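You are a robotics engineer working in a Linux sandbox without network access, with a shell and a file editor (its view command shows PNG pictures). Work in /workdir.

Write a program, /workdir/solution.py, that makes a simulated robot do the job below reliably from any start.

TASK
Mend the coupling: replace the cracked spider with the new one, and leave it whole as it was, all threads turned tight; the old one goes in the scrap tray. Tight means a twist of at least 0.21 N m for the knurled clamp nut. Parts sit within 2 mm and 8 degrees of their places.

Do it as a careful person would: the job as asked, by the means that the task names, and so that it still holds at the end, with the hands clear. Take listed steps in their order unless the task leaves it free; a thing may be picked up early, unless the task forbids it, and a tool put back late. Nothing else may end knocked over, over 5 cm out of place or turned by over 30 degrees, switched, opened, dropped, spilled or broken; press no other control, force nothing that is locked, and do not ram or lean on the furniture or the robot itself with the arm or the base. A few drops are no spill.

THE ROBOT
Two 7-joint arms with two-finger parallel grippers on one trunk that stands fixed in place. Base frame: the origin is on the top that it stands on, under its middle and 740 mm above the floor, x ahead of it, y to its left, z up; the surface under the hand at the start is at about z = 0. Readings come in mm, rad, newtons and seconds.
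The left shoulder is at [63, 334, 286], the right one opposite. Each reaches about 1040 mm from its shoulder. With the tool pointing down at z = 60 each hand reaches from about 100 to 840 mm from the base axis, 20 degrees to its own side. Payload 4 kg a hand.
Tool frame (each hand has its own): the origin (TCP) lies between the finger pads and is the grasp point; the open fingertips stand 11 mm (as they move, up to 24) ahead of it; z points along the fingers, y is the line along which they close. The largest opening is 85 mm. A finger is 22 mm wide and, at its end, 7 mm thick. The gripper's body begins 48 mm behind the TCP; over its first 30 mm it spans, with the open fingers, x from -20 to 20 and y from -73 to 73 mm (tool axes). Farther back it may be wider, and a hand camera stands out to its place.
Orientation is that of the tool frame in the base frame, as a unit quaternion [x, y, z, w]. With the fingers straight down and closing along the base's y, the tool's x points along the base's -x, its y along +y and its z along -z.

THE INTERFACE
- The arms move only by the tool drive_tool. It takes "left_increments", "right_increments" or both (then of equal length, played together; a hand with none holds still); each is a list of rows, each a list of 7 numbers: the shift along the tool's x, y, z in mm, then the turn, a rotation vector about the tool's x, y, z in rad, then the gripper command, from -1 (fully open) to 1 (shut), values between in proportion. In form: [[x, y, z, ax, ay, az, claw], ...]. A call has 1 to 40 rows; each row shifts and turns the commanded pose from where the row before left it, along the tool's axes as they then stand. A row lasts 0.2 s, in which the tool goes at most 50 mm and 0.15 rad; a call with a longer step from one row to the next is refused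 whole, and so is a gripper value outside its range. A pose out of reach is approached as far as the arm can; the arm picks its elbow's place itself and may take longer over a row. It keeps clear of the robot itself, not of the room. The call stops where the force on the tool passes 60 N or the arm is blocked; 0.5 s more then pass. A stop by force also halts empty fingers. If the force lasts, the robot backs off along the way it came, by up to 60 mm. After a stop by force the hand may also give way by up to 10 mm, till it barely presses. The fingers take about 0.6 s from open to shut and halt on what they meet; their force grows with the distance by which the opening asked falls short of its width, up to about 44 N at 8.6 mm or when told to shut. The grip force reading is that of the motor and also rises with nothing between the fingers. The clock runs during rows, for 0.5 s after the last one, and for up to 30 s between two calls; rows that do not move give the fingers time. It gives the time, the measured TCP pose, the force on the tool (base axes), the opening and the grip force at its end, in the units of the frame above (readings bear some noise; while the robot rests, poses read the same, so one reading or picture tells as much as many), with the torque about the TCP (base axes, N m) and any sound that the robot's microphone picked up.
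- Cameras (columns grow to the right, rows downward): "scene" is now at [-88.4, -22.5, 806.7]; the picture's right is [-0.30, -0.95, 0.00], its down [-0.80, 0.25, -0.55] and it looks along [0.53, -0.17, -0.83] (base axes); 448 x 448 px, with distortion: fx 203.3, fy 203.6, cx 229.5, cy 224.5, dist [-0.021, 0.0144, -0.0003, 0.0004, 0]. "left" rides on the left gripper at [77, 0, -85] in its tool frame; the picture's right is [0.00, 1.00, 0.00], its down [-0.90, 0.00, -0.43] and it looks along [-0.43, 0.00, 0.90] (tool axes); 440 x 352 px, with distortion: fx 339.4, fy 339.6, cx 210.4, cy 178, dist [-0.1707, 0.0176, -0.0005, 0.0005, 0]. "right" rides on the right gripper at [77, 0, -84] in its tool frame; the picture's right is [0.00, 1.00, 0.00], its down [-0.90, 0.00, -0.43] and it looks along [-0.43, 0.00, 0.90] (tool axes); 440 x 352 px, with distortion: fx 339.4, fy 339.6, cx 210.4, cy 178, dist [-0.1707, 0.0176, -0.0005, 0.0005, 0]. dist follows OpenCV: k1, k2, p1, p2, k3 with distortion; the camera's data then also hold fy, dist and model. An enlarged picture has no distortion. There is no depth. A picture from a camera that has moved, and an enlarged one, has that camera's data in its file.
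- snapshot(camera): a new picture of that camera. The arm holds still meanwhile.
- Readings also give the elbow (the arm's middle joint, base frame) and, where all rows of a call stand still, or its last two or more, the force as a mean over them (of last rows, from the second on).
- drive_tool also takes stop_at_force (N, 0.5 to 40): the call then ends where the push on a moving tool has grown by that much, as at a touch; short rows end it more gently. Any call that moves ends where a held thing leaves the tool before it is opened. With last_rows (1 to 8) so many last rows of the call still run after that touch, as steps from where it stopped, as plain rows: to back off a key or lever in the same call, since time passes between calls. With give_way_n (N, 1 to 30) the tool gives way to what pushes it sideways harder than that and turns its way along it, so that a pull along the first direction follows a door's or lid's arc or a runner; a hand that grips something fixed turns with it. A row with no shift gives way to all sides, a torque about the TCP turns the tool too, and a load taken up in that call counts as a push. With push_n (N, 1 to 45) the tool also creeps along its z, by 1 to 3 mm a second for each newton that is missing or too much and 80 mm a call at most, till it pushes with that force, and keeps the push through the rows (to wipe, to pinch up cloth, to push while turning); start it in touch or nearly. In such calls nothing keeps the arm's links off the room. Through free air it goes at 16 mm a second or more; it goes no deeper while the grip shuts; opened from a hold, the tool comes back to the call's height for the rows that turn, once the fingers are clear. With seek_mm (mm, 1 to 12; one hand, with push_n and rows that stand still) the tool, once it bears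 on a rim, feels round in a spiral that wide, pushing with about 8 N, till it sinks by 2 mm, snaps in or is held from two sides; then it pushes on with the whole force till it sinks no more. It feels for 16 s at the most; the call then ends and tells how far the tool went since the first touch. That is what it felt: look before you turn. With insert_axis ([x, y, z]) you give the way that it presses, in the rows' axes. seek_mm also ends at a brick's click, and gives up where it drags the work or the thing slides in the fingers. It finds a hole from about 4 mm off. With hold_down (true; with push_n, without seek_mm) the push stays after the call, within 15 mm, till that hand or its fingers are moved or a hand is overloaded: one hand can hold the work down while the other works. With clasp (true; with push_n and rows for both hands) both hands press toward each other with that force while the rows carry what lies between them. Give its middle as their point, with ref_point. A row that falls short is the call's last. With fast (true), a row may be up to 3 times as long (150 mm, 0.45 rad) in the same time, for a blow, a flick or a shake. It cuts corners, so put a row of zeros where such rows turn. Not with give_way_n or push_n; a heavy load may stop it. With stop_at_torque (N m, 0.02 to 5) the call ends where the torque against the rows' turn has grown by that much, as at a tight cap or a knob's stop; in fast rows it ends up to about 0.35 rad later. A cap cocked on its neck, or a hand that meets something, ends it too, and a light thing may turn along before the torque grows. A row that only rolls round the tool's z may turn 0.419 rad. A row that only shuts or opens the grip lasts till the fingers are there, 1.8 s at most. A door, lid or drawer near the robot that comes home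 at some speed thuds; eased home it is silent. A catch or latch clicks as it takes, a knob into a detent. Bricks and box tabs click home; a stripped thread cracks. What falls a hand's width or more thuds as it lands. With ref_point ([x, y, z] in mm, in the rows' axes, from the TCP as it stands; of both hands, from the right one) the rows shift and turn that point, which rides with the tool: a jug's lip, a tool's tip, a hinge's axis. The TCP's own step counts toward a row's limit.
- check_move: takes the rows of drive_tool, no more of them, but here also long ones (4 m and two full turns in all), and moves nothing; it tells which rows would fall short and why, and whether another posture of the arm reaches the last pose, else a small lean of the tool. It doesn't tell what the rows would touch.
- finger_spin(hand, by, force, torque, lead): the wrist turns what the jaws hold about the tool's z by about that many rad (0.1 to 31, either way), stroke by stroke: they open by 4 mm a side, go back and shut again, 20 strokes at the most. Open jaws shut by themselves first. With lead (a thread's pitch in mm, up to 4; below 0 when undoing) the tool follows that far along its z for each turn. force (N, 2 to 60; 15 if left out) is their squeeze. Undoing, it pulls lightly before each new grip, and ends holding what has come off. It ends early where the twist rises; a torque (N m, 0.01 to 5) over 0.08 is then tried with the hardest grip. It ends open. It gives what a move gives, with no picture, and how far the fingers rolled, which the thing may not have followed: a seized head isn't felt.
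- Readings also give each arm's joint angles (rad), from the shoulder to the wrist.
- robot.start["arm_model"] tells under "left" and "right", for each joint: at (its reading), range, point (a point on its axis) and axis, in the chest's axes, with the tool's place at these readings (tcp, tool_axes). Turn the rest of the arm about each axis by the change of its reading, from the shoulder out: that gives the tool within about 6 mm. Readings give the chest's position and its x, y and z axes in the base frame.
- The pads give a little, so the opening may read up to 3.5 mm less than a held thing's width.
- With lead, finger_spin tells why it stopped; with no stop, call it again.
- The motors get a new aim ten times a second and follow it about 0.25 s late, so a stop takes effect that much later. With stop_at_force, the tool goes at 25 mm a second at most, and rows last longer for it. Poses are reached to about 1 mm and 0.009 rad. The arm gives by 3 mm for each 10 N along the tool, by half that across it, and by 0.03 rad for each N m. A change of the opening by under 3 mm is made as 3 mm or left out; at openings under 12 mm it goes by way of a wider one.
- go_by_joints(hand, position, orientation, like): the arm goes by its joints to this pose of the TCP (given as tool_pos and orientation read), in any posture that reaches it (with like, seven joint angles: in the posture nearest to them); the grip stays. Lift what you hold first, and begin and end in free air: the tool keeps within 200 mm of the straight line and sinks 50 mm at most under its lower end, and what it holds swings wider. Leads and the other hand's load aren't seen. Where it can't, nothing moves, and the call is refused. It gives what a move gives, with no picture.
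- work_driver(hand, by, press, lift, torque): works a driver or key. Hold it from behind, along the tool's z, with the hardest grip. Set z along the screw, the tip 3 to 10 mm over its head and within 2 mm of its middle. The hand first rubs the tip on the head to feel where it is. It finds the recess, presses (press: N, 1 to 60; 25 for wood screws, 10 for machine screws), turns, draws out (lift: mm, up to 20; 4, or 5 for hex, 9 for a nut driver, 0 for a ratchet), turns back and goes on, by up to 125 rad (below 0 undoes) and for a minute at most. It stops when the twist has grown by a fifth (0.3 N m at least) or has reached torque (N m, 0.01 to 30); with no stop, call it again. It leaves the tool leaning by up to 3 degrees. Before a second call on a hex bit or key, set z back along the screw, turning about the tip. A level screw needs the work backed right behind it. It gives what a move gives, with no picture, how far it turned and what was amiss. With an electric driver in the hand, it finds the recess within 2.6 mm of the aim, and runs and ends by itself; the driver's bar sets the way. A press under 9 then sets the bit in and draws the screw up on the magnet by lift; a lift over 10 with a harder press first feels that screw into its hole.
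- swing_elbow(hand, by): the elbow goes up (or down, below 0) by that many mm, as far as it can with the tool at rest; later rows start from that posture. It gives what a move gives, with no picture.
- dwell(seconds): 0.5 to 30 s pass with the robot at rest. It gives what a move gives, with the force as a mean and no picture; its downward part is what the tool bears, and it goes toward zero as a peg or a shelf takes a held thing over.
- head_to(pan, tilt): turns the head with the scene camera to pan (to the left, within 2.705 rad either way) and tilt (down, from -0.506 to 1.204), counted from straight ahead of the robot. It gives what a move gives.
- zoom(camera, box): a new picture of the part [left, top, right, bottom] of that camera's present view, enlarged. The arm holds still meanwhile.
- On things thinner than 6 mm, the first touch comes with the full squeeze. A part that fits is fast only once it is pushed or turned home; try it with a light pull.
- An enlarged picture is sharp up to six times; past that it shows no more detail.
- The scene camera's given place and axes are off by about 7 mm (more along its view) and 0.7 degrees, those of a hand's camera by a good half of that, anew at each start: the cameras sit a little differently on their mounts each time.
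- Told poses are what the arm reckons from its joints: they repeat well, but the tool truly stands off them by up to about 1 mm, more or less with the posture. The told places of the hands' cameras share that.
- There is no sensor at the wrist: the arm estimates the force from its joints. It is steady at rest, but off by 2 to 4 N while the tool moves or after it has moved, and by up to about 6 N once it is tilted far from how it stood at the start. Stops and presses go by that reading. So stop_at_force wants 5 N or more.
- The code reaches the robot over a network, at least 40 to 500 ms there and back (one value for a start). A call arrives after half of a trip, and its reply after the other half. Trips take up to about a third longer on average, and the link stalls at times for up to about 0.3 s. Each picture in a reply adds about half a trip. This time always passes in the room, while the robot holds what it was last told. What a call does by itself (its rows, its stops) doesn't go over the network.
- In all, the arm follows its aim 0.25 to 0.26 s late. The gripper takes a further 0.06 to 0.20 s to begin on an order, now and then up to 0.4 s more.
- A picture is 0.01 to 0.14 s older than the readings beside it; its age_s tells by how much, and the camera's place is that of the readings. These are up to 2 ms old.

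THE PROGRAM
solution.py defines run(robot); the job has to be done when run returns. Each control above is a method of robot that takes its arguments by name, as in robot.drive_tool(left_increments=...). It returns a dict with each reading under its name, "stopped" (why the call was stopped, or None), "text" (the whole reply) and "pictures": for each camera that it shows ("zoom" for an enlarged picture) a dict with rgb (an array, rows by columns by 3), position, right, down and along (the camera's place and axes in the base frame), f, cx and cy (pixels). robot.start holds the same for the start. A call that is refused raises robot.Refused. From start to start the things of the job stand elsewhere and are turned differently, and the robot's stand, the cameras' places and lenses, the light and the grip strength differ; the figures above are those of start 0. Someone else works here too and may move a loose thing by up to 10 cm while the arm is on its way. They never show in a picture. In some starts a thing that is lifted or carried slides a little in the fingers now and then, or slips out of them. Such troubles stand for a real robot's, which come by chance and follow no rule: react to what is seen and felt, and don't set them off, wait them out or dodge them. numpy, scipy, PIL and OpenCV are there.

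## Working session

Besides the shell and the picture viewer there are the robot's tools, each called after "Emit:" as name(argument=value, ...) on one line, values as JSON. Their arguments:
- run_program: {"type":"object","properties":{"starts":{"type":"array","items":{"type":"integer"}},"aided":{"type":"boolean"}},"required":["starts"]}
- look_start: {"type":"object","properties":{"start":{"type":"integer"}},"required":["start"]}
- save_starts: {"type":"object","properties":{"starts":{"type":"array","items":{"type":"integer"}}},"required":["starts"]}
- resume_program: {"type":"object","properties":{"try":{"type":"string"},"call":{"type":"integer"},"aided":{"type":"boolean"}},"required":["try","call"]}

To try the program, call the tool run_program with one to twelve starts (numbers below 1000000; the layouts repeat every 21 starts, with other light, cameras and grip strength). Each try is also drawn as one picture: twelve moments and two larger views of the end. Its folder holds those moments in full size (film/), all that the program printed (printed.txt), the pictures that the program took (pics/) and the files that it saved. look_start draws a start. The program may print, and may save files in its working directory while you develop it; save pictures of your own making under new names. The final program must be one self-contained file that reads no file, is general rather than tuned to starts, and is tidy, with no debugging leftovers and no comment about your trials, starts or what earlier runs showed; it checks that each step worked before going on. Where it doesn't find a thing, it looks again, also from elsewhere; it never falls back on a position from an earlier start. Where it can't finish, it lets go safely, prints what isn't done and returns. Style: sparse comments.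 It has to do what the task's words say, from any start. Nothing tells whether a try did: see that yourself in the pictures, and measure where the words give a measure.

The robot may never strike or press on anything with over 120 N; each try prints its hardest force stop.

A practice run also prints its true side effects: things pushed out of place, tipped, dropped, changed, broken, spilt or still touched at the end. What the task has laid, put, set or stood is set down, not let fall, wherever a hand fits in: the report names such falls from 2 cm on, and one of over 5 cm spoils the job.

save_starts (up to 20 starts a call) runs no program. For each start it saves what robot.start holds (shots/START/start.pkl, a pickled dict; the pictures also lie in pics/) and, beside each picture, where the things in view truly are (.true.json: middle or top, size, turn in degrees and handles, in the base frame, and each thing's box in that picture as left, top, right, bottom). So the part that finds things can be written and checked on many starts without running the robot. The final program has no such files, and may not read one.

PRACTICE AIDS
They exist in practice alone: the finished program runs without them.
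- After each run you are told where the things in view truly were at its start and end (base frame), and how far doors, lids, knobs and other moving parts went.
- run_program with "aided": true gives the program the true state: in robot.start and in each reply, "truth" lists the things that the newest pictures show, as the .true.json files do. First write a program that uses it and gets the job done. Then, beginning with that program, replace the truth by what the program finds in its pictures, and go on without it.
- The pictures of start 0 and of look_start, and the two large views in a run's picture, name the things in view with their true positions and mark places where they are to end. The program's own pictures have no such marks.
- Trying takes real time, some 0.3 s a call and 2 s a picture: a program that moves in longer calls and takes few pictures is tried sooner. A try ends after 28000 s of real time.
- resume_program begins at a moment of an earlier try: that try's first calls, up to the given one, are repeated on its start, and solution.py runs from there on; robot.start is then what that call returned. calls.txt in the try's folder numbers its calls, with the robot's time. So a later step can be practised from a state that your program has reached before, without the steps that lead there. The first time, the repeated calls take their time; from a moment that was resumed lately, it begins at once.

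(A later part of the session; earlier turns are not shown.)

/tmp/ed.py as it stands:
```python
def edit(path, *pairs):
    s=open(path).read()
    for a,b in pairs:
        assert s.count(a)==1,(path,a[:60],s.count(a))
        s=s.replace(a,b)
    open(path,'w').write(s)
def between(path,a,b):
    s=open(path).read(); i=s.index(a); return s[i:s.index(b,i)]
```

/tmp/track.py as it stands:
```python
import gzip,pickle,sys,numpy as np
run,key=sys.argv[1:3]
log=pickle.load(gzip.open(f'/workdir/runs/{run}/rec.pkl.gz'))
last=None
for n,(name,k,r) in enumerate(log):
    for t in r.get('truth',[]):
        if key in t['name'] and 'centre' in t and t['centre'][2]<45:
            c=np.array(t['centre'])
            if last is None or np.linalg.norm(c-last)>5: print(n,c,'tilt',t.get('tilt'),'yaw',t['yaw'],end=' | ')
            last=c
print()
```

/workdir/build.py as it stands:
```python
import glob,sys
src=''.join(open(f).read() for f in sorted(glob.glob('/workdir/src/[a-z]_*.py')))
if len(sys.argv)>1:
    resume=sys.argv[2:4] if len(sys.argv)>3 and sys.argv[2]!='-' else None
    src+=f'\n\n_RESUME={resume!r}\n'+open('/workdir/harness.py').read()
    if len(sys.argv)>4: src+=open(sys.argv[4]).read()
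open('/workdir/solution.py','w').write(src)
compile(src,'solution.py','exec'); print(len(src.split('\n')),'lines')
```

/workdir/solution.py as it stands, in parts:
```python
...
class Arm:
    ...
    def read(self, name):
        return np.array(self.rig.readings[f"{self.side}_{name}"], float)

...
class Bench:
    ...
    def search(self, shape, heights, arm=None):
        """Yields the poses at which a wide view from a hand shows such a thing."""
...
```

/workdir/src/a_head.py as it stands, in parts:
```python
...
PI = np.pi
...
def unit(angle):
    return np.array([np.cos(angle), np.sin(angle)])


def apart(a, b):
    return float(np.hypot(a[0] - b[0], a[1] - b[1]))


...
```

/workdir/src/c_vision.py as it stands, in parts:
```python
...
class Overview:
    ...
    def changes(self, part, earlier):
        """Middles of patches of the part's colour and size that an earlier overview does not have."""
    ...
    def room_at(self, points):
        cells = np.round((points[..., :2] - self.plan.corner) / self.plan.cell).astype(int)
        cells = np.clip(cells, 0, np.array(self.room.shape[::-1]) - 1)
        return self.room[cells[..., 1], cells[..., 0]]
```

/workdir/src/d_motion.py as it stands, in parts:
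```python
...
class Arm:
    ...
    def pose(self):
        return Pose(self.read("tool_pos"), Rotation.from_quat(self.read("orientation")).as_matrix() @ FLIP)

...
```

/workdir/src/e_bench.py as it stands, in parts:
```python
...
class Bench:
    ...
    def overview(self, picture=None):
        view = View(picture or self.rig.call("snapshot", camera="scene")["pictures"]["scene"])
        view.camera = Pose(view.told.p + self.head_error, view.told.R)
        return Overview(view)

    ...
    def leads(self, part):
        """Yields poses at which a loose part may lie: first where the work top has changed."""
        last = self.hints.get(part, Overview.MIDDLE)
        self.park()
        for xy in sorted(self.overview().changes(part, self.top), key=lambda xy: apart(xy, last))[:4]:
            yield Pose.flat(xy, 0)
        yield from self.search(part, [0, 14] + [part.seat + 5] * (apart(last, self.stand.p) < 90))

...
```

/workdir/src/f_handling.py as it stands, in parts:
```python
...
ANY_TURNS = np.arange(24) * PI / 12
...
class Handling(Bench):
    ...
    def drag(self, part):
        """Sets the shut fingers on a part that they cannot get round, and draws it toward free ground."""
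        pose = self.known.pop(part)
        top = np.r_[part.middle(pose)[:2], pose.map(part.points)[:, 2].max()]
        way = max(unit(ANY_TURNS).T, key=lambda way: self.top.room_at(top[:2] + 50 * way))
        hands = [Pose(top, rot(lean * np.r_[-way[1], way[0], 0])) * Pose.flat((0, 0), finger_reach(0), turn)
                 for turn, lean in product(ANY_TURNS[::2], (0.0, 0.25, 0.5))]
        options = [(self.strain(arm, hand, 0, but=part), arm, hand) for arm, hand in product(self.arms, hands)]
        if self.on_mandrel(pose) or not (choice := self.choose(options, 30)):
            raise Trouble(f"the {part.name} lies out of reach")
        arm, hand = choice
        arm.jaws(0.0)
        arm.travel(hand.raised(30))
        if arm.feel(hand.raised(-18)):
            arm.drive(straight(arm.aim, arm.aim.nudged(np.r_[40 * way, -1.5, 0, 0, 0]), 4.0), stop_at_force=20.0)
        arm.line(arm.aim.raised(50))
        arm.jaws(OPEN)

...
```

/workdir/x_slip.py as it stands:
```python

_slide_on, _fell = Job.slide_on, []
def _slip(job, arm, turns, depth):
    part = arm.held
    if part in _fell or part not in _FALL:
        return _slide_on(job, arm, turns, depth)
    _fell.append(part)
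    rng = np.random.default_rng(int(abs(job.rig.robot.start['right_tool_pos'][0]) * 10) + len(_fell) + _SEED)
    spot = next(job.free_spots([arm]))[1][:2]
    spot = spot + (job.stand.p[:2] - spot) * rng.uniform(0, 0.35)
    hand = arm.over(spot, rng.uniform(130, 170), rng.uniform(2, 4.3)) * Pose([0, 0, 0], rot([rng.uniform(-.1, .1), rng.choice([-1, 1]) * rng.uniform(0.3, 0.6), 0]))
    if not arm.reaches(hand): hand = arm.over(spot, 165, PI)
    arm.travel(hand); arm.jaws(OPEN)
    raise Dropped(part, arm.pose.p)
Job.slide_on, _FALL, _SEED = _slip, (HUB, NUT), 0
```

```bash
cd /workdir && timeout 570 python3 -u replay.py 017_start54 calls 280 330 2>&1 | grep -v 'rated ' | cut -c1-230 | head -50; python3 /tmp/track.py 017_start54 'clamp nut'
```

```text
Trouble: the hub slipped out of the fingers.
Trouble: the nut slipped out of the fingers.
281   522     r n27 d[-110.7   58.8   17.5] r2.82 -> [  82.8 -454.8  149.8] F[0.7 0.5 0.2] T0.13 w85.3  
282     0   measure nut -> ([  82.4 -457.5    6.7] y-0.0 t7.1, 0.00) TRUE [498.0, -30.0, 16.0] y-130.0 t90
284   528     r n23 d[ 0.2  8.3 -0.2] r-2.34 -> [  82.8 -454.8  149.8] F[ 1.3  1.1 -1.5] T0.07 w85.3  
285     0   measure nut -> ([  83.6 -456.7    0.2] y0.0 t1.8, 0.00) TRUE [498.0, -30.0, 16.0] y-130.0 t90
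287   538     r n34 d[ 664.9   -3.1 -155.1] r-1.99 -> [409.8 -52.4 258. ] F[0.3 0.8 0.1] T0.22 w85.3  
288     0   sightings nut -> ([ 403.7 -211.9   97. ] y0.0 t0.0, [500.3 -31.6  17. ] y0.0 t180.0, [ 451.1 -212.1   97. ] y0.0 t0.0) TRUE [498.0, -30.0, 16.0] y-130.0 t90
290   544     r n26 d[-75.5 106.7  73.5] r2.61 -> [ 403.7 -211.7  185.7] F[0.  1.4 0.9] T0.01 w85.3  
291     0   measure nut -> ([ 381.2 -199.7  119. ] y0.0 t84.7, 0.39) TRUE [498.0, -30.0, 16.0] y-130.0 t90
293   552     r n23 d[-0.   0.1  0.1] r-2.34 -> [ 403.5 -212.5  185.1] F[ 0.1  0.3 -0.2] T0.11 w85.3  
294     0   measure nut -> ([ 420.  -234.5   88.9] y0.0 t56.6, 0.69) TRUE [498.0, -30.0, 16.0] y-130.0 t90
296   559     r n22 d[131.6 -84.2  35.2] r2.08 -> [500.3 -31.3 149.2] F[0.6 0.7 0.5] T0.04 w85.3  
297     0   measure nut -> ([504.4 -35.   15.8] y-77.0 t90.2, 0.86) TRUE [498.0, -30.0, 16.0] y-130.0 t90
299   566     r n24 d[-1.  -2.2 -0.4] r-2.34 -> [497.6 -29.3 149.8] F[-0.2  0.3 -1.5] T0.05 w85.3  
300     0   measure nut -> ([504.9 -34.3  16.5] y-77.1 t90.0, 0.96) TRUE [498.0, -30.0, 16.0] y-130.0 t90
300     0 start_thread right
300     0 fetch nut right
300     0 pick nut right
300     0   best_grasp -> None
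300     0 drag nut
302   569     r n1 d[0. 0. 0.] r0.00 -> [497.6 -29.2 149.7] F[-0.1  0.3 -1.5] T0.05 w0.0  
303   571     r n9 d[ 0.4  0.7 63.8] r0.21 -> [497.8 -29.3  85.3] F[ 0.5 -0.3  1.7] T0.13 w0.0  
304   576     r n25 d[ 0.2  0.3 47.6] r0.00 -> [498.2 -29.   55.2] F[0.1 0.  2.5] T-0.01 w0.0 stopped in row 20 (right hand): the force on the tool changed by as much as 
305   579     r n12 d[-10.4 -38.6   1.5] r0.00 -> [459.7 -39.4  54.1] F[0.  0.3 0.2] T0.16 w0.0  
306   580     r n3 d[  0.   0. -50.] r0.00 -> [459.1 -39.5 103.6] F[ 0.3 -0.1 -0.4] T0.03 w0.0  
307   581     r n1 d[0. 0. 0.] r0.00 -> [459.6 -39.3 103.3] F[ 1.7 -0.6  0.4] T0.07 w85.3  
307   581 find nut
308   587     r n24 d[-471.8  168.5 -226.5] r1.13 -> [ 383.1 -504.2  331. ] F[-2.   1.6  0.5] T0.28 w85.3  
311   593     r n26 d[-296.5  134.1  242.6] r2.47 -> [  52.9 -435.5  151.4] F[-1.   0.3  0.1] T-0.03 w85.3  
312     0   measure nut -> ([  71.6 -380.7   10.1] y0.0 t55.1, 0.10) TRUE [517.0, -59.0, 9.0] y-134.0 t0
314   600     r n19 d[ -3.5 -67.1   0.4] r-1.56 -> [ 126.7 -414.4  151. ] F[-0.3  1.3 -0.5] T0.08 w85.3  
315     0   measure nut -> ([  83.8 -387.5   25.5] y-0.0 t123.5, 0.10) TRUE [517.0, -59.0, 9.0] y-134.0 t0
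317   606     r n18 d[117.1 -46.1 -30.6] r1.58 -> [ 214.6 -531.4  150.8] F[ 0.1 -0.3  2. ] T0.03 w85.3  
318     0   measure nut -> ([ 214.4 -532.9    1.8] y-0.0 t10.3, 0.00) TRUE [517.0, -59.0, 9.0] y-134.0 t0
320   613     r n23 d[-0.2  0.2  0.4] r-2.34 -> [ 213.8 -531.   150.2] F[-0.7 -1.7  0.6] T0.08 w85.3  
321     0   measure nut -> ([ 214.8 -532.4    8.5] y0.0 t9.9, 0.00) TRUE [517.0, -59.0, 9.0] y-134.0 t0
323   621     r n28 d[-109.    62.1   17. ] r2.84 -> [  82.6 -457.6  149.8] F[-1.   0.3 -0.3] T-0.01 w85.3  
324     0   measure nut -> ([  81.8 -466.2    3.5] y0.0 t20.2, 0.01) TRUE [517.0, -59.0, 9.0] y-134.0 t0
326   628     r n23 d[ 0.   8.6 -0.1] r-2.34 -> [  82.2 -457.3  149.9] F[ 1.3 -0.5 -0.3] T0.15 w85.3  
327     0   measure nut -> ([  82.7 -459.4    1.1] y0.0 t6.9, 0.00) TRUE [517.0, -59.0, 9.0] y-134.0 t0
329   639     r n40 d[ 795.3   47.6 -170.2] r-1.98 -> [499.5  -4.9 258.7] F[0.2 0.8 1.6] T-0.02 w85.3  
330     0   sightings nut -> ([516.6 -58.3   0. ] y0.0 t0.0) TRUE [517.0, -59.0, 9.0] y-134.0 t0
end
92 [439. -45.  36.] tilt 1 yaw 49.0 | 93 [440. -45.  15.] tilt 1 yaw 49.0 | 94 [440. -45.   9.] tilt 1 yaw 49.0 | 261 [441. -45.  39.] tilt 0 yaw 49.0 | 264 [501. -27.  16.] tilt 88 yaw -128.0 | 305 [517. -59.   9.] tilt 0 yaw -134.0 | 
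```

```bash
cd /workdir && python3 - <<'E'
import sys; sys.path.insert(0,'/tmp')
from ed import *
edit('/workdir/src/f_handling.py',
('''        way = max(unit(ANY_TURNS).T, key=lambda way: self.top.room_at(top[:2] + 50 * way))
''','''        axis = pose.R[:, 2]
        bearings = ANY_TURNS if abs(axis[2]) > 0.7 else np.arctan2(axis[1], axis[0]) + np.array([-PI, PI]) / 2
        way = max(unit(bearings).T, key=lambda way: self.top.room_at(top[:2] + 50 * way))
'''),
('and draws it toward free ground.','and draws or rolls it toward free ground.'))
edit('/workdir/src/e_bench.py',
('''        for xy in sorted(self.overview().changes(part, self.top), key=lambda xy: apart(xy, last))[:4]:
''','''        changes = [xy for xy in self.overview().changes(part, self.top) if apart(xy, last) < 280]
        for xy in sorted(changes, key=lambda xy: apart(xy, last))[:4]:
'''))
E
python3 build.py dev 016_start54 264 x_slip.py
```

```text
1731 lines
```

Emit:
resume_program(try="016_start54", call=264, aided=true)

```text
start 54: the program ran to its end; ended at 855 s after 203 calls; force stops 0; side effects: none; picture: runs/020_start54/film.png
truly, at the start (base frame, mm): coupling stand middle [370.0, -155.0, 52.0], turned -34.0 degrees; new spider middle [218.0, -372.0, 20.0], turned 144.0 degrees; upper coupling hub middle [370.0, -155.0, 74.0], turned 26.0 degrees; knurled clamp nut middle [370.0, -155.0, 100.0], turned -34.0 degrees; cracked spider middle [370.0, -155.0, 62.0], turned -34.0 degrees; scrap top [440.0, -365.0, 4.0], turned -90.0 degrees; coupling leaflet middle [609.0, -285.0, 133.0], turned -90.0 degrees; limiter leaflet middle [609.0, 185.0, 133.0], turned -90.0 degrees; limiter stand middle [320.0, 60.0, 40.0], turned -90.0 degrees; scrap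 tray middle [440.0, -365.0, 13.0], turned -90.0 degrees; pressure plate middle [425.0, 220.0, 27.0], turned -55.0 degrees; plate sprocket middle [335.0, 220.0, 27.0], turned -90.0 degrees; parts board middle [215.0, -355.0, 10.0], turned -89.0 degrees
truly, at the end (base frame, mm): coupling stand middle [369.0, -155.0, 52.0], turned -34.0 degrees; new spider middle [369.0, -155.0, 62.0], turned -94.0 degrees; upper coupling hub middle [369.0, -155.0, 74.0], turned 26.0 degrees; knurled clamp nut middle [369.0, -155.0, 100.0], turned -59.0 degrees; cracked spider middle [440.0, -365.0, 12.0], turned -75.0 degrees; scrap top [440.0, -365.0, 4.0], turned -90.0 degrees; scrap tray middle [440.0, -365.0, 13.0], turned -90.0 degrees; friction lining middle [335.0, 310.0, 26.0], turned -90.0 degrees; knurled adjusting nut middle [425.0, 310.0, 20.0], turned -90.0 degrees; wooden mallet middle [530.0, 485.0, 30.0], turned -2.0 degrees; bronze centre bush middle [245.0, 310.0, 27.0], turned -90.0 degrees; parts board middle [215.0, -356.0, 10.0], turned -89.0 degrees; coupling leaflet middle [609.0, -285.0, 133.0], turned -90.0 degrees; parts board middle [335.0, 265.0, 14.0], turned -90.0 degrees; pressure plate middle [425.0, 220.0, 27.0], turned -55.0 degrees; plate sprocket middle [335.0, 220.0, 27.0], turned -90.0 degrees
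Trouble: the hub slipped out of the fingers.
Trouble: the nut slipped out of the fingers.
The nut is down, and took a twist of 0.35 N m.
The coupling is mended.
calls 467 clock 854.5
```

```bash
cd /workdir && python3 build.py && python3 - <<'E'
import ast,re,builtins
s=open('/workdir/solution.py').read(); t=ast.parse(s)
defs=set()
for n in ast.walk(t):
    if isinstance(n,(ast.FunctionDef,ast.ClassDef)): defs.add(n.name)
    if isinstance(n,ast.Name) and isinstance(n.ctx,ast.Store): defs.add(n.id)
    if isinstance(n,ast.Attribute) and isinstance(n.ctx,ast.Store): defs.add(n.attr)
    if isinstance(n,ast.arg): defs.add(n.arg)
    if isinstance(n,ast.alias): defs.add((n.asname or n.name))
    if isinstance(n,ast.ExceptHandler) and n.name: defs.add(n.name)
loads={n.id for n in ast.walk(t) if isinstance(n,ast.Name) and isinstance(n.ctx,ast.Load)}|{n.attr for n in ast.walk(t) if isinstance(n,ast.Attribute) and isinstance(n.ctx,ast.Load)}
print('unused',sorted(defs-loads))
print('undefined',sorted({n.id for n in ast.walk(t) if isinstance(n,ast.Name)}-defs-set(dir(builtins))))
print('long',[i+1 for i,l in enumerate(s.split('\n')) if len(l)>120])
print([l.strip() for l in s.split('\n') if re.search(r'truth|open\(|pickle|debug|TODO|print\(|#',l)])
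E
cp solution.py /tmp/final_v4.py; tail -32 solution.py
```

```text
1678 lines
unused ['_', '__mul__', 'run']
undefined []
long []
['# ---------------------------------------------------------------- the parts', '# ---------------------------------------------------------------- seeing', '# ---------------------------------------------------------------- moving', '# ---------------------------------------------------------------- keeping track of things', '# Steel takes on the colour of what is near it, so the edges alone may confirm the place.', '# ---------------------------------------------------------------- taking and setting down', '# The hand leans about the line along which the fingers close; below 0 the camera is underneath.', '# ---------------------------------------------------------------- the job', 'print(f"The nut is down, and took a twist of {twist:.2f} N m.")', 'print(f"Trouble: {error}.")', 'print("The coupling is mended.")', 'print(f"Stopped: {error}. Not done: " + "; ".join(name for name, *_ in steps) + ".")', 'print("The hands could not be taken away.")']
        raise trouble

    def let_go(self):
        """Lowers whatever is still held till it rests on something, and takes the hands away."""
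        for arm in self.arms:
            if arm.held and arm.held not in self.stack:
                arm.feel(arm.aim.raised(15 - arm.aim.p[2]), step=3.0)
            arm.jaws(max(arm.width + 14, arm.opening))
            arm.line(arm.aim.at_least(TRAVEL))
        self.park()


def run(robot):
    job = Job(robot)
    steps = [("find the coupling", job.survey),
             ("take off the nut", job.take_off, NUT),
             ("take off the hub", job.take_off, HUB),
             ("put the cracked spider in the scrap tray", job.scrap_old_spider),
             ("fit the new spider", job.put_on, NEW),
             ("fit the hub", job.put_on, HUB),
             ("tighten the nut", job.screw_on)]
    try:
        while steps:
            job.attempt(*steps[0][1:])
            steps.pop(0)
        print("The coupling is mended.")
    except Exception as error:
        print(f"Stopped: {error}. Not done: " + "; ".join(name for name, *_ in steps) + ".")
    try:
        job.attempt(job.let_go)
    except Trouble:
        print("The hands could not be taken away.")
```

Emit:
run_program(starts=[20,63,65,66,69,70,72,73,74,77,78,81])

```text
start 20: the program ran to its end; ended at 728 s after 514 calls; force stops 0; side effects: none; picture: runs/021_start20/film.png
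truly, at the start (base frame, mm): coupling stand middle [248.0, -16.0, 52.0], turned -23.0 degrees; new spider middle [100.0, -204.0, 8.0], turned -1.0 degrees; upper coupling hub middle [248.0, -16.0, 74.0], turned 37.0 degrees; knurled clamp nut middle [248.0, -16.0, 100.0], turned -23.0 degrees; scrap top [390.0, -215.0, 4.0], turned -90.0 degrees; coupling leaflet middle [559.0, -135.0, 133.0], turned -90.0 degrees; scrap tray middle [390.0, -215.0, 13.0], turned -90.0 degrees; parts board middle [225.0, -215.0, 10.0], turned -90.0 degrees
truly, at the end (base frame, mm): coupling stand middle [248.0, -16.0, 52.0], turned -23.0 degrees; new spider middle [248.0, -15.0, 62.0], turned -83.0 degrees; upper coupling hub middle [248.0, -16.0, 74.0], turned 37.0 degrees; knurled clamp nut middle [248.0, -16.0, 100.0], turned 97.0 degrees; cracked spider middle [391.0, -217.0, 12.0], turned -120.0 degrees; scrap top [390.0, -215.0, 4.0], turned -90.0 degrees; knurled adjusting nut middle [375.0, 460.0, 20.0], turned -90.0 degrees; friction lining middle [285.0, 460.0, 26.0], turned -90.0 degrees; pressure plate middle [375.0, 370.0, 27.0], turned -55.0 degrees; limiter leaflet middle [559.0, 335.0, 133.0], turned -90.0 degrees; plate sprocket middle [285.0, 370.0, 27.0], turned -90.0 degrees; parts board middle [285.0, 415.0, 14.0], turned -90.0 degrees; wooden mallet middle [480.0, 635.0, 30.0], turned -2.0 degrees; friction lining middle [195.0, 370.0, 26.0], turned -90.0 degrees; scrap tray middle [390.0, -215.0, 13.0], turned -90.0 degrees; limiter stand middle [270.0, 210.0, 40.0], turned -90.0 degrees
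The nut is down, and took a twist of 0.30 N m.
The coupling is mended.

start 63: the program ran to its end; ended at 674 s after 376 calls; force stops 0; side effects: none; picture: runs/021_start63/film.png
truly, at the start (base frame, mm): coupling stand middle [248.0, -153.0, 52.0], turned -133.0 degrees; new spider middle [193.0, -332.0, 20.0], turned 23.0 degrees; upper coupling hub middle [248.0, -153.0, 74.0], turned -73.0 degrees; knurled clamp nut middle [248.0, -153.0, 100.0], turned -133.0 degrees; scrap top [440.0, -365.0, 4.0], turned -90.0 degrees; scrap tray middle [440.0, -365.0, 13.0], turned -90.0 degrees; coupling leaflet middle [609.0, -285.0, 133.0], turned -90.0 degrees; parts board middle [247.0, -378.0, 10.0], turned -117.0 degrees; limiter stand middle [320.0, 60.0, 40.0], turned -90.0 degrees; limiter leaflet middle [609.0, 185.0, 133.0], turned -90.0 degrees; pressure plate middle [425.0, 220.0, 27.0], turned -55.0 degrees; plate sprocket middle [335.0, 220.0, 27.0], turned -90.0 degrees
truly, at the end (base frame, mm): coupling stand middle [247.0, -153.0, 52.0], turned -132.0 degrees; new spider middle [248.0, -153.0, 62.0], turned 109.0 degrees; upper coupling hub middle [247.0, -153.0, 74.0], turned -71.0 degrees; knurled clamp nut middle [247.0, -153.0, 100.0], turned -16.0 degrees; cracked spider middle [442.0, -366.0, 12.0], turned -180.0 degrees; scrap top [440.0, -365.0, 4.0], turned -90.0 degrees; scrap tray middle [440.0, -365.0, 13.0], turned -90.0 degrees; friction lining middle [335.0, 310.0, 26.0], turned -90.0 degrees; knurled adjusting nut middle [425.0, 310.0, 20.0], turned -90.0 degrees; parts board middle [250.0, -374.0, 10.0], turned -117.0 degrees; wooden mallet middle [530.0, 485.0, 30.0], turned -2.0 degrees;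 lid middle [650.0, 710.0, 153.0], turned -78.0 degrees; bronze centre bush middle [245.0, 310.0, 27.0], turned -90.0 degrees; coupling leaflet middle [609.0, -285.0, 133.0], turned -90.0 degrees; parts board middle [335.0, 265.0, 14.0], turned -90.0 degrees; pressure plate middle [425.0, 220.0, 27.0], turned -55.0 degrees
The nut is down, and took a twist of 0.31 N m.
The coupling is mended.

start 65: the program ran to its end; ended at 573 s after 324 calls; force stops 0; side effects: none; picture: runs/021_start65/film.png
truly, at the start (base frame, mm): coupling stand middle [281.0, -189.0, 52.0], turned -77.0 degrees; new spider middle [264.0, -335.0, 20.0], turned 157.0 degrees; upper coupling hub middle [281.0, -189.0, 74.0], turned -17.0 degrees; knurled clamp nut middle [281.0, -189.0, 100.0], turned -77.0 degrees; scrap top [390.0, -415.0, 4.0], turned -90.0 degrees; limiter leaflet middle [559.0, 135.0, 133.0], turned -90.0 degrees; scrap tray middle [390.0, -415.0, 13.0], turned -90.0 degrees; coupling leaflet middle [563.0, -326.0, 133.0], turned -90.0 degrees; limiter stand middle [270.0, 10.0, 40.0], turned -90.0 degrees; pressure plate middle [375.0, 170.0, 27.0], turned -55.0 degrees; parts board middle [225.0, -402.0, 10.0], turned -91.0 degrees; plate sprocket middle [285.0, 170.0, 27.0], turned -90.0 degrees; knurled adjusting nut middle [375.0, 260.0, 20.0], turned -90.0 degrees
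truly, at the end (base frame, mm): coupling stand middle [281.0, -189.0, 52.0], turned -77.0 degrees; new spider middle [281.0, -189.0, 62.0], turned -137.0 degrees; upper coupling hub middle [281.0, -189.0, 74.0], turned -17.0 degrees; knurled clamp nut middle [281.0, -189.0, 100.0], turned 48.0 degrees; cracked spider middle [391.0, -415.0, 12.0], turned 90.0 degrees; scrap top [390.0, -415.0, 4.0], turned -90.0 degrees; scrap tray middle [390.0, -415.0, 13.0], turned -90.0 degrees; coupling leaflet middle [563.0, -326.0, 133.0], turned -90.0 degrees; wooden mallet middle [480.0, 435.0, 30.0], turned -2.0 degrees; parts board middle [225.0, -402.0, 10.0], turned -91.0 degrees; knurled adjusting nut middle [375.0, 260.0, 20.0], turned -90.0 degrees; friction lining middle [285.0, 260.0, 26.0], turned -90.0 degrees; bronze centre bush middle [195.0, 260.0, 27.0], turned -90.0 degrees; parts board middle [285.0, 215.0, 14.0], turned -90.0 degrees
The nut is down, and took a twist of 0.30 N m.
The coupling is mended.

start 66: the program ran to its end; ended at 665 s after 354 calls; force stops 0; side effects: none; picture: runs/021_start66/film.png
truly, at the start (base frame, mm): coupling stand middle [249.0, -148.0, 52.0], turned -47.0 degrees; new spider middle [189.0, -309.0, 20.0], turned -45.0 degrees; upper coupling hub middle [249.0, -148.0, 74.0], turned 13.0 degrees; knurled clamp nut middle [249.0, -148.0, 100.0], turned -47.0 degrees; scrap top [440.0, -365.0, 4.0], turned -90.0 degrees; scrap tray middle [440.0, -365.0, 13.0], turned -90.0 degrees; coupling leaflet middle [609.0, -285.0, 133.0], turned -90.0 degrees; limiter leaflet middle [609.0, 185.0, 133.0], turned -90.0 degrees; parts board middle [273.0, -364.0, 10.0], turned -79.0 degrees;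 limiter stand middle [320.0, 60.0, 40.0], turned -90.0 degrees; pressure plate middle [425.0, 220.0, 27.0], turned -55.0 degrees; plate sprocket middle [335.0, 220.0, 27.0], turned -90.0 degrees
truly, at the end (base frame, mm): coupling stand middle [249.0, -148.0, 52.0], turned -47.0 degrees; new spider middle [249.0, -148.0, 62.0], turned 12.0 degrees; upper coupling hub middle [248.0, -149.0, 74.0], turned 12.0 degrees; knurled clamp nut middle [249.0, -148.0, 100.0], turned 82.0 degrees; cracked spider middle [440.0, -365.0, 12.0], turned 179.0 degrees; scrap top [440.0, -365.0, 4.0], turned -90.0 degrees; scrap tray middle [440.0, -365.0, 13.0], turned -90.0 degrees; friction lining middle [335.0, 310.0, 26.0], turned -90.0 degrees; knurled adjusting nut middle [425.0, 310.0, 20.0], turned -90.0 degrees; parts board middle [273.0, -364.0, 10.0], turned -79.0 degrees; wooden mallet middle [530.0, 485.0, 30.0], turned -2.0 degrees; lid middle [650.0, 710.0, 153.0], turned -78.0 degrees; bronze centre bush middle [245.0, 310.0, 27.0], turned -90.0 degrees; coupling leaflet middle [609.0, -285.0, 133.0], turned -90.0 degrees; parts board middle [335.0, 265.0, 14.0], turned -90.0 degrees; pressure plate middle [425.0, 220.0, 27.0], turned -55.0 degrees
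The nut is down, and took a twist of 0.34 N m.
The coupling is mended.

start 69: the program ran to its end; ended at 665 s after 352 calls; force stops 0; side effects: none; picture: runs/021_start69/film.png
truly, at the start (base frame, mm): coupling stand middle [175.0, -146.0, 52.0], turned -117.0 degrees; new spider middle [341.0, -239.0, 8.0], turned 11.0 degrees; upper coupling hub middle [175.0, -146.0, 74.0], turned -57.0 degrees; knurled clamp nut middle [175.0, -146.0, 100.0], turned -117.0 degrees; scrap top [440.0, -365.0, 4.0], turned -90.0 degrees; limiter leaflet middle [609.0, 185.0, 133.0], turned -90.0 degrees; scrap tray middle [440.0, -365.0, 13.0], turned -90.0 degrees; parts board middle [275.0, -365.0, 10.0], turned -90.0 degrees; limiter stand middle [320.0, 60.0, 40.0], turned -90.0 degrees; coupling leaflet middle [614.0, -328.0, 133.0], turned -91.0 degrees; pressure plate middle [425.0, 220.0, 27.0], turned -55.0 degrees; plate sprocket middle [335.0, 220.0, 27.0], turned -90.0 degrees
truly, at the end (base frame, mm): coupling stand middle [175.0, -146.0, 52.0], turned -117.0 degrees; new spider middle [175.0, -146.0, 62.0], turned 2.0 degrees; upper coupling hub middle [175.0, -146.0, 74.0], turned -58.0 degrees; knurled clamp nut middle [175.0, -146.0, 100.0], turned 2.0 degrees; cracked spider middle [441.0, -366.0, 12.0], turned -165.0 degrees; scrap top [440.0, -365.0, 4.0], turned -90.0 degrees; scrap tray middle [440.0, -365.0, 13.0], turned -90.0 degrees; friction lining middle [335.0, 310.0, 26.0], turned -90.0 degrees; parts board middle [275.0, -365.0, 10.0], turned -90.0 degrees; knurled adjusting nut middle [425.0, 310.0, 20.0], turned -90.0 degrees; wooden mallet middle [530.0, 485.0, 30.0], turned -2.0 degrees; coupling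 leaflet middle [614.0, -328.0, 133.0], turned -91.0 degrees; bronze centre bush middle [245.0, 310.0, 27.0], turned -90.0 degrees; parts board middle [335.0, 265.0, 14.0], turned -90.0 degrees; pressure plate middle [425.0, 220.0, 27.0], turned -55.0 degrees; plate sprocket middle [335.0, 220.0, 27.0], turned -90.0 degrees
The nut is down, and took a twist of 0.31 N m.
The coupling is mended.

start 70: the program ran to its end; ended at 676 s after 366 calls; force stops 0; side effects: none; picture: runs/021_start70/film.png
truly, at the start (base frame, mm): coupling stand middle [359.0, -157.0, 52.0], turned -38.0 degrees; new spider middle [233.0, -407.0, 20.0], turned 52.0 degrees; upper coupling hub middle [359.0, -157.0, 74.0], turned 22.0 degrees; knurled clamp nut middle [359.0, -157.0, 100.0], turned -38.0 degrees; cracked spider middle [359.0, -157.0, 62.0], turned -38.0 degrees; scrap top [440.0, -365.0, 4.0], turned -90.0 degrees; coupling leaflet middle [609.0, -285.0, 133.0], turned -90.0 degrees; limiter stand middle [320.0, 60.0, 40.0], turned -90.0 degrees; limiter leaflet middle [609.0, 185.0, 133.0], turned -90.0 degrees; scrap tray middle [440.0, -365.0, 13.0], turned -90.0 degrees; pressure plate middle [425.0, 220.0, 27.0], turned -55.0 degrees; plate sprocket middle [335.0, 220.0, 27.0], turned -90.0 degrees; parts board middle [250.0, -407.0, 10.0], turned -59.0 degrees; friction lining middle [245.0, 220.0, 26.0], turned -90.0 degrees; parts board middle [335.0, 265.0, 14.0], turned -90.0 degrees
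truly, at the end (base frame, mm): coupling stand middle [359.0, -157.0, 52.0], turned -38.0 degrees; new spider middle [360.0, -158.0, 62.0], turned 22.0 degrees; upper coupling hub middle [360.0, -157.0, 74.0], turned 22.0 degrees; knurled clamp nut middle [359.0, -157.0, 100.0], turned 14.0 degrees; cracked spider middle [442.0, -365.0, 12.0], turned -120.0 degrees; scrap top [440.0, -365.0, 4.0], turned -90.0 degrees; scrap tray middle [440.0, -365.0, 13.0], turned -90.0 degrees; parts board middle [250.0, -407.0, 10.0], turned -59.0 degrees; friction lining middle [335.0, 310.0, 26.0], turned -90.0 degrees; knurled adjusting nut middle [425.0, 310.0, 20.0], turned -90.0 degrees; wooden mallet middle [530.0, 485.0, 30.0], turned -2.0 degrees; bronze centre bush middle [245.0, 310.0, 27.0], turned -90.0 degrees; coupling leaflet middle [609.0, -285.0, 133.0], turned -90.0 degrees; parts board middle [335.0, 265.0, 14.0], turned -90.0 degrees; pressure plate middle [425.0, 220.0, 27.0], turned -55.0 degrees; plate sprocket middle [335.0, 220.0, 27.0], turned -90.0 degrees
The nut is down, and took a twist of 0.34 N m.
The coupling is mended.

start 72: the program ran to its end; ended at 764 s after 400 calls; force stops 0; side effects: none; picture: runs/021_start72/film.png
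truly, at the start (base frame, mm): coupling stand middle [160.0, -54.0, 52.0], turned -87.0 degrees; new spider middle [404.0, -6.0, 8.0], turned 47.0 degrees; upper coupling hub middle [160.0, -54.0, 74.0], turned -27.0 degrees; knurled clamp nut middle [160.0, -54.0, 100.0], turned -87.0 degrees; scrap top [440.0, -265.0, 4.0], turned -90.0 degrees; coupling leaflet middle [610.0, -206.0, 133.0], turned -89.0 degrees; scrap tray middle [440.0, -265.0, 13.0], turned -90.0 degrees; parts board middle [275.0, -265.0, 10.0], turned -90.0 degrees; limiter leaflet middle [609.0, 285.0, 133.0], turned -90.0 degrees; limiter stand middle [320.0, 160.0, 40.0], turned -90.0 degrees; pressure plate middle [425.0, 320.0, 27.0], turned -55.0 degrees
truly, at the end (base frame, mm): coupling stand middle [160.0, -54.0, 52.0], turned -87.0 degrees; new spider middle [161.0, -54.0, 62.0], turned 92.0 degrees; upper coupling hub middle [160.0, -54.0, 74.0], turned -28.0 degrees; knurled clamp nut middle [160.0, -54.0, 100.0], turned 2.0 degrees; cracked spider middle [441.0, -267.0, 12.0], turned -180.0 degrees; scrap top [440.0, -265.0, 4.0], turned -90.0 degrees; friction lining middle [335.0, 410.0, 26.0], turned -90.0 degrees; knurled adjusting nut middle [425.0, 410.0, 20.0], turned -90.0 degrees; bronze centre bush middle [245.0, 410.0, 27.0], turned -90.0 degrees; parts board middle [335.0, 365.0, 14.0], turned -90.0 degrees; pressure plate middle [425.0, 320.0, 27.0], turned -55.0 degrees; plate sprocket middle [335.0, 320.0, 27.0], turned -90.0 degrees; friction lining middle [245.0, 320.0, 26.0], turned -90.0 degrees; wooden mallet middle [530.0, 585.0, 30.0], turned -2.0 degrees; limiter leaflet middle [609.0, 285.0, 133.0], turned -90.0 degrees; scrap tray middle [440.0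, -265.0, 13.0], turned -90.0 degrees
The nut is down, and took a twist of 0.31 N m.
The coupling is mended.

start 73: the program ran to its end; ended at 689 s after 400 calls; force stops 0; side effects: none; picture: runs/021_start73/film.png
truly, at the start (base frame, mm): coupling stand middle [347.0, 98.0, 52.0], turned -115.0 degrees; new spider middle [352.0, -166.0, 20.0], turned -39.0 degrees; upper coupling hub middle [347.0, 98.0, 74.0], turned -55.0 degrees; knurled clamp nut middle [347.0, 98.0, 100.0], turned -115.0 degrees; cracked spider middle [347.0, 98.0, 62.0], turned -115.0 degrees; scrap top [172.0, 86.0, 4.0], turned -105.0 degrees; coupling leaflet middle [552.0, -52.0, 133.0], turned -93.0 degrees; parts board middle [346.0, -137.0, 10.0], turned -90.0 degrees; limiter leaflet middle [559.0, 435.0, 133.0], turned -90.0 degrees; limiter stand middle [270.0, 310.0, 40.0], turned -90.0 degrees; pressure plate middle [375.0, 470.0, 27.0], turned -55.0 degrees; plate sprocket middle [285.0, 470.0, 27.0], turned -90.0 degrees; scrap tray middle [172.0, 86.0, 13.0], turned -105.0 degrees
truly, at the end (base frame, mm): coupling stand middle [347.0, 98.0, 52.0], turned -115.0 degrees; new spider middle [347.0, 98.0, 62.0], turned 6.0 degrees; upper coupling hub middle [347.0, 98.0, 74.0], turned -54.0 degrees; knurled clamp nut middle [347.0, 98.0, 100.0], turned 8.0 degrees; cracked spider middle [173.0, 85.0, 12.0], turned -135.0 degrees; scrap top [172.0, 86.0, 4.0], turned -105.0 degrees; pressure plate middle [375.0, 470.0, 27.0], turned -55.0 degrees; limiter leaflet middle [559.0, 435.0, 133.0], turned -90.0 degrees; knurled adjusting nut middle [375.0, 560.0, 20.0], turned -90.0 degrees; plate sprocket middle [285.0, 470.0, 27.0],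 turned -90.0 degrees; friction lining middle [285.0, 560.0, 26.0], turned -90.0 degrees; parts board middle [285.0, 515.0, 14.0], turned -90.0 degrees; limiter stand middle [270.0, 310.0, 40.0], turned -90.0 degrees; wooden mallet middle [480.0, 735.0, 30.0], turned -2.0 degrees
Trouble: the hub slipped out of the fingers.
The nut is down, and took a twist of 0.27 N m.
The coupling is mended.

start 74: the program ran to its end; ended at 558 s after 326 calls; force stops 0; side effects: none; picture: runs/021_start74/film.png
truly, at the start (base frame, mm): coupling stand middle [155.0, 92.0, 52.0], turned -80.0 degrees; new spider middle [213.0, -157.0, 20.0], turned 113.0 degrees; upper coupling hub middle [155.0, 92.0, 74.0], turned -20.0 degrees; knurled clamp nut middle [155.0, 92.0, 100.0], turned -80.0 degrees; scrap top [352.0, 111.0, 4.0], turned 62.0 degrees; coupling leaflet middle [559.0, -14.0, 133.0], turned -90.0 degrees; parts board middle [230.0, -130.0, 10.0], turned -115.0 degrees; scrap tray middle [352.0, 111.0, 13.0], turned 62.0 degrees; limiter stand middle [270.0, 310.0, 40.0], turned -90.0 degrees; limiter leaflet middle [559.0, 435.0, 133.0], turned -90.0 degrees
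truly, at the end (base frame, mm): coupling stand middle [155.0, 92.0, 52.0], turned -80.0 degrees; new spider middle [156.0, 92.0, 62.0], turned 100.0 degrees; upper coupling hub middle [155.0, 92.0, 74.0], turned -20.0 degrees; knurled clamp nut middle [155.0, 92.0, 100.0], turned 41.0 degrees; cracked spider middle [353.0, 113.0, 12.0], turned -30.0 degrees; scrap top [352.0, 111.0, 4.0], turned 62.0 degrees; pressure plate middle [375.0, 470.0, 27.0], turned -55.0 degrees; limiter leaflet middle [559.0, 435.0, 133.0], turned -90.0 degrees; knurled adjusting nut middle [375.0, 560.0, 20.0], turned -90.0 degrees; plate sprocket middle [285.0, 470.0, 27.0], turned -90.0 degrees; friction lining middle [285.0, 560.0, 26.0], turned -90.0 degrees; parts board middle [285.0, 515.0, 14.0], turned -90.0 degrees; friction lining middle [195.0, 470.0, 26.0], turned -90.0 degrees; limiter stand middle [270.0, 310.0, 40.0], turned -90.0 degrees; wooden mallet middle [480.0, 735.0, 30.0], turned -2.0 degrees
The nut is down, and took a twist of 0.30 N m.
The coupling is mended.

start 77: the program ran to its end; ended at 621 s after 384 calls; force stops 0; side effects: none; picture: runs/021_start77/film.png
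truly, at the start (base frame, mm): coupling stand middle [125.0, -142.0, 52.0], turned -149.0 degrees; new spider middle [354.0, -155.0, 8.0], turned -122.0 degrees; upper coupling hub middle [125.0, -142.0, 74.0], turned -89.0 degrees; knurled clamp nut middle [125.0, -142.0, 100.0], turned -149.0 degrees; scrap top [390.0, -365.0, 4.0], turned -90.0 degrees; scrap tray middle [390.0, -365.0, 13.0], turned -90.0 degrees; coupling leaflet middle [564.0, -277.0, 133.0], turned -90.0 degrees; parts board middle [225.0, -365.0, 10.0], turned -90.0 degrees; limiter leaflet middle [559.0, 185.0, 133.0], turned -90.0 degrees; limiter stand middle [270.0, 60.0, 40.0], turned -90.0 degrees; pressure plate middle [375.0, 220.0, 27.0], turned -55.0 degrees
truly, at the end (base frame, mm): coupling stand middle [125.0, -142.0, 52.0], turned -149.0 degrees; new spider middle [125.0, -142.0, 62.0], turned -149.0 degrees; upper coupling hub middle [125.0, -142.0, 74.0], turned -88.0 degrees; knurled clamp nut middle [125.0, -142.0, 100.0], turned -57.0 degrees; cracked spider middle [392.0, -365.0, 12.0], turned 180.0 degrees; scrap top [390.0, -365.0, 4.0], turned -90.0 degrees; wooden mallet middle [480.0, 485.0, 30.0], turned -2.0 degrees; scrap tray middle [390.0, -365.0, 13.0], turned -90.0 degrees; knurled adjusting nut middle [375.0, 310.0, 20.0], turned -90.0 degrees; friction lining middle [285.0, 310.0, 26.0], turned -90.0 degrees; coupling leaflet middle [564.0, -277.0, 133.0], turned -90.0 degrees; parts board middle [225.0, -365.0, 10.0], turned -90.0 degrees; bronze centre bush middle [195.0, 310.0, 27.0], turned -90.0 degrees; parts board middle [285.0, 265.0, 14.0], turned -90.0 degrees; pressure plate middle [375.0, 220.0, 27.0], turned -55.0 degrees; plate sprocket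 middle [285.0, 220.0, 27.0], turned -90.0 degrees
The nut is down, and took a twist of 0.31 N m.
The coupling is mended.

start 78: the program ran to its end; ended at 694 s after 340 calls; force stops 0; side effects: none; picture: runs/021_start78/film.png
truly, at the start (base frame, mm): coupling stand middle [300.0, -156.0, 52.0], turned -98.0 degrees; new spider middle [158.0, -310.0, 16.0], turned -167.0 degrees; upper coupling hub middle [300.0, -156.0, 74.0], turned -38.0 degrees; knurled clamp nut middle [300.0, -156.0, 100.0], turned -98.0 degrees; scrap top [440.0, -365.0, 4.0], turned -90.0 degrees; coupling leaflet middle [613.0, -273.0, 133.0], turned -89.0 degrees; limiter stand middle [320.0, 60.0, 40.0], turned -90.0 degrees; scrap tray middle [440.0, -365.0, 13.0], turned -90.0 degrees; limiter leaflet middle [609.0, 185.0, 133.0], turned -90.0 degrees; parts board middle [253.0, -396.0, 10.0], turned -89.0 degrees; pressure plate middle [425.0, 220.0, 27.0], turned -55.0 degrees; plate sprocket middle [335.0, 220.0, 27.0], turned -90.0 degrees
truly, at the end (base frame, mm): coupling stand middle [300.0, -156.0, 52.0], turned -98.0 degrees; new spider middle [301.0, -156.0, 62.0], turned -98.0 degrees; upper coupling hub middle [300.0, -157.0, 74.0], turned -38.0 degrees; knurled clamp nut middle [300.0, -156.0, 100.0], turned 26.0 degrees; cracked spider middle [444.0, -368.0, 12.0], turned -120.0 degrees; scrap top [440.0, -365.0, 4.0], turned -90.0 degrees; scrap tray middle [440.0, -365.0, 13.0], turned -90.0 degrees; friction lining middle [335.0, 310.0, 26.0], turned -90.0 degrees; parts board middle [253.0, -396.0, 10.0], turned -89.0 degrees; knurled adjusting nut middle [425.0, 310.0, 20.0], turned -90.0 degrees; wooden mallet middle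 [530.0, 485.0, 30.0], turned -2.0 degrees; bronze centre bush middle [245.0, 310.0, 27.0], turned -90.0 degrees; parts board middle [335.0, 265.0, 14.0], turned -90.0 degrees; coupling leaflet middle [613.0, -273.0, 133.0], turned -89.0 degrees; pressure plate middle [425.0, 220.0, 27.0], turned -55.0 degrees; plate sprocket middle [335.0, 220.0, 27.0], turned -90.0 degrees
The nut is down, and took a twist of 0.39 N m.
The coupling is mended.

start 81: the program ran to its end; ended at 648 s after 398 calls; force stops 0; side effects: none; picture: runs/021_start81/film.png
truly, at the start (base frame, mm): coupling stand middle [186.0, 110.0, 52.0], turned -102.0 degrees; new spider middle [236.0, -134.0, 17.0], turned 79.0 degrees; upper coupling hub middle [186.0, 110.0, 74.0], turned -42.0 degrees; knurled clamp nut middle [186.0, 110.0, 100.0], turned -102.0 degrees; scrap top [335.0, 107.0, 4.0], turned 90.0 degrees; coupling leaflet middle [543.0, -80.0, 133.0], turned -93.0 degrees; limiter leaflet middle [559.0, 435.0, 133.0], turned -90.0 degrees; parts board middle [322.0, -162.0, 10.0], turned -98.0 degrees; pressure plate middle [375.0, 470.0, 27.0], turned -55.0 degrees; limiter stand middle [270.0, 310.0, 40.0], turned -90.0 degrees; scrap tray middle [335.0, 107.0, 13.0], turned 90.0 degrees; plate sprocket middle [285.0, 470.0, 27.0], turned -90.0 degrees; knurled adjusting nut middle [375.0, 560.0, 20.0], turned -90.0 degrees
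truly, at the end (base frame, mm): coupling stand middle [186.0, 110.0, 52.0], turned -102.0 degrees; new spider middle [186.0, 110.0, 62.0], turned -162.0 degrees; upper coupling hub middle [186.0, 110.0, 74.0], turned -42.0 degrees; knurled clamp nut middle [186.0, 110.0, 100.0], turned 17.0 degrees; cracked spider middle [336.0, 109.0, 12.0], turned -180.0 degrees; scrap top [335.0, 107.0, 4.0], turned 90.0 degrees; pressure plate middle [375.0, 470.0, 27.0], turned -55.0 degrees; limiter leaflet middle [559.0, 435.0, 133.0], turned -90.0 degrees; knurled adjusting nut middle [375.0, 560.0, 20.0], turned -90.0 degrees; plate sprocket middle [285.0, 470.0, 27.0], turned -90.0 degrees; friction lining middle [285.0, 560.0, 26.0], turned -90.0 degrees; parts board middle [285.0, 515.0, 14.0], turned -90.0 degrees; limiter stand middle [270.0, 310.0, 40.0], turned -90.0 degrees; wooden mallet middle [480.0, 735.0, 30.0], turned -2.0 degrees
The nut is down, and took a twist of 0.28 N m.
The coupling is mended.
```

```bash
cd /workdir && cmp solution.py /tmp/final_v4.py && wc -l solution.py && ls runs | tail -15 && ls runs/021_start63 && cat runs/021_start63/printed.txt | tail -40
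```

```text
1677 solution.py
018_start49
019_start51
020_start54
021_start20
021_start63
021_start65
021_start66
021_start69
021_start70
021_start72
021_start73
021_start74
021_start77
021_start78
021_start81
calls.txt
film
film.png
pics
printed.txt
solution.py
The nut is down, and took a twist of 0.31 N m.
The coupling is mended.
```

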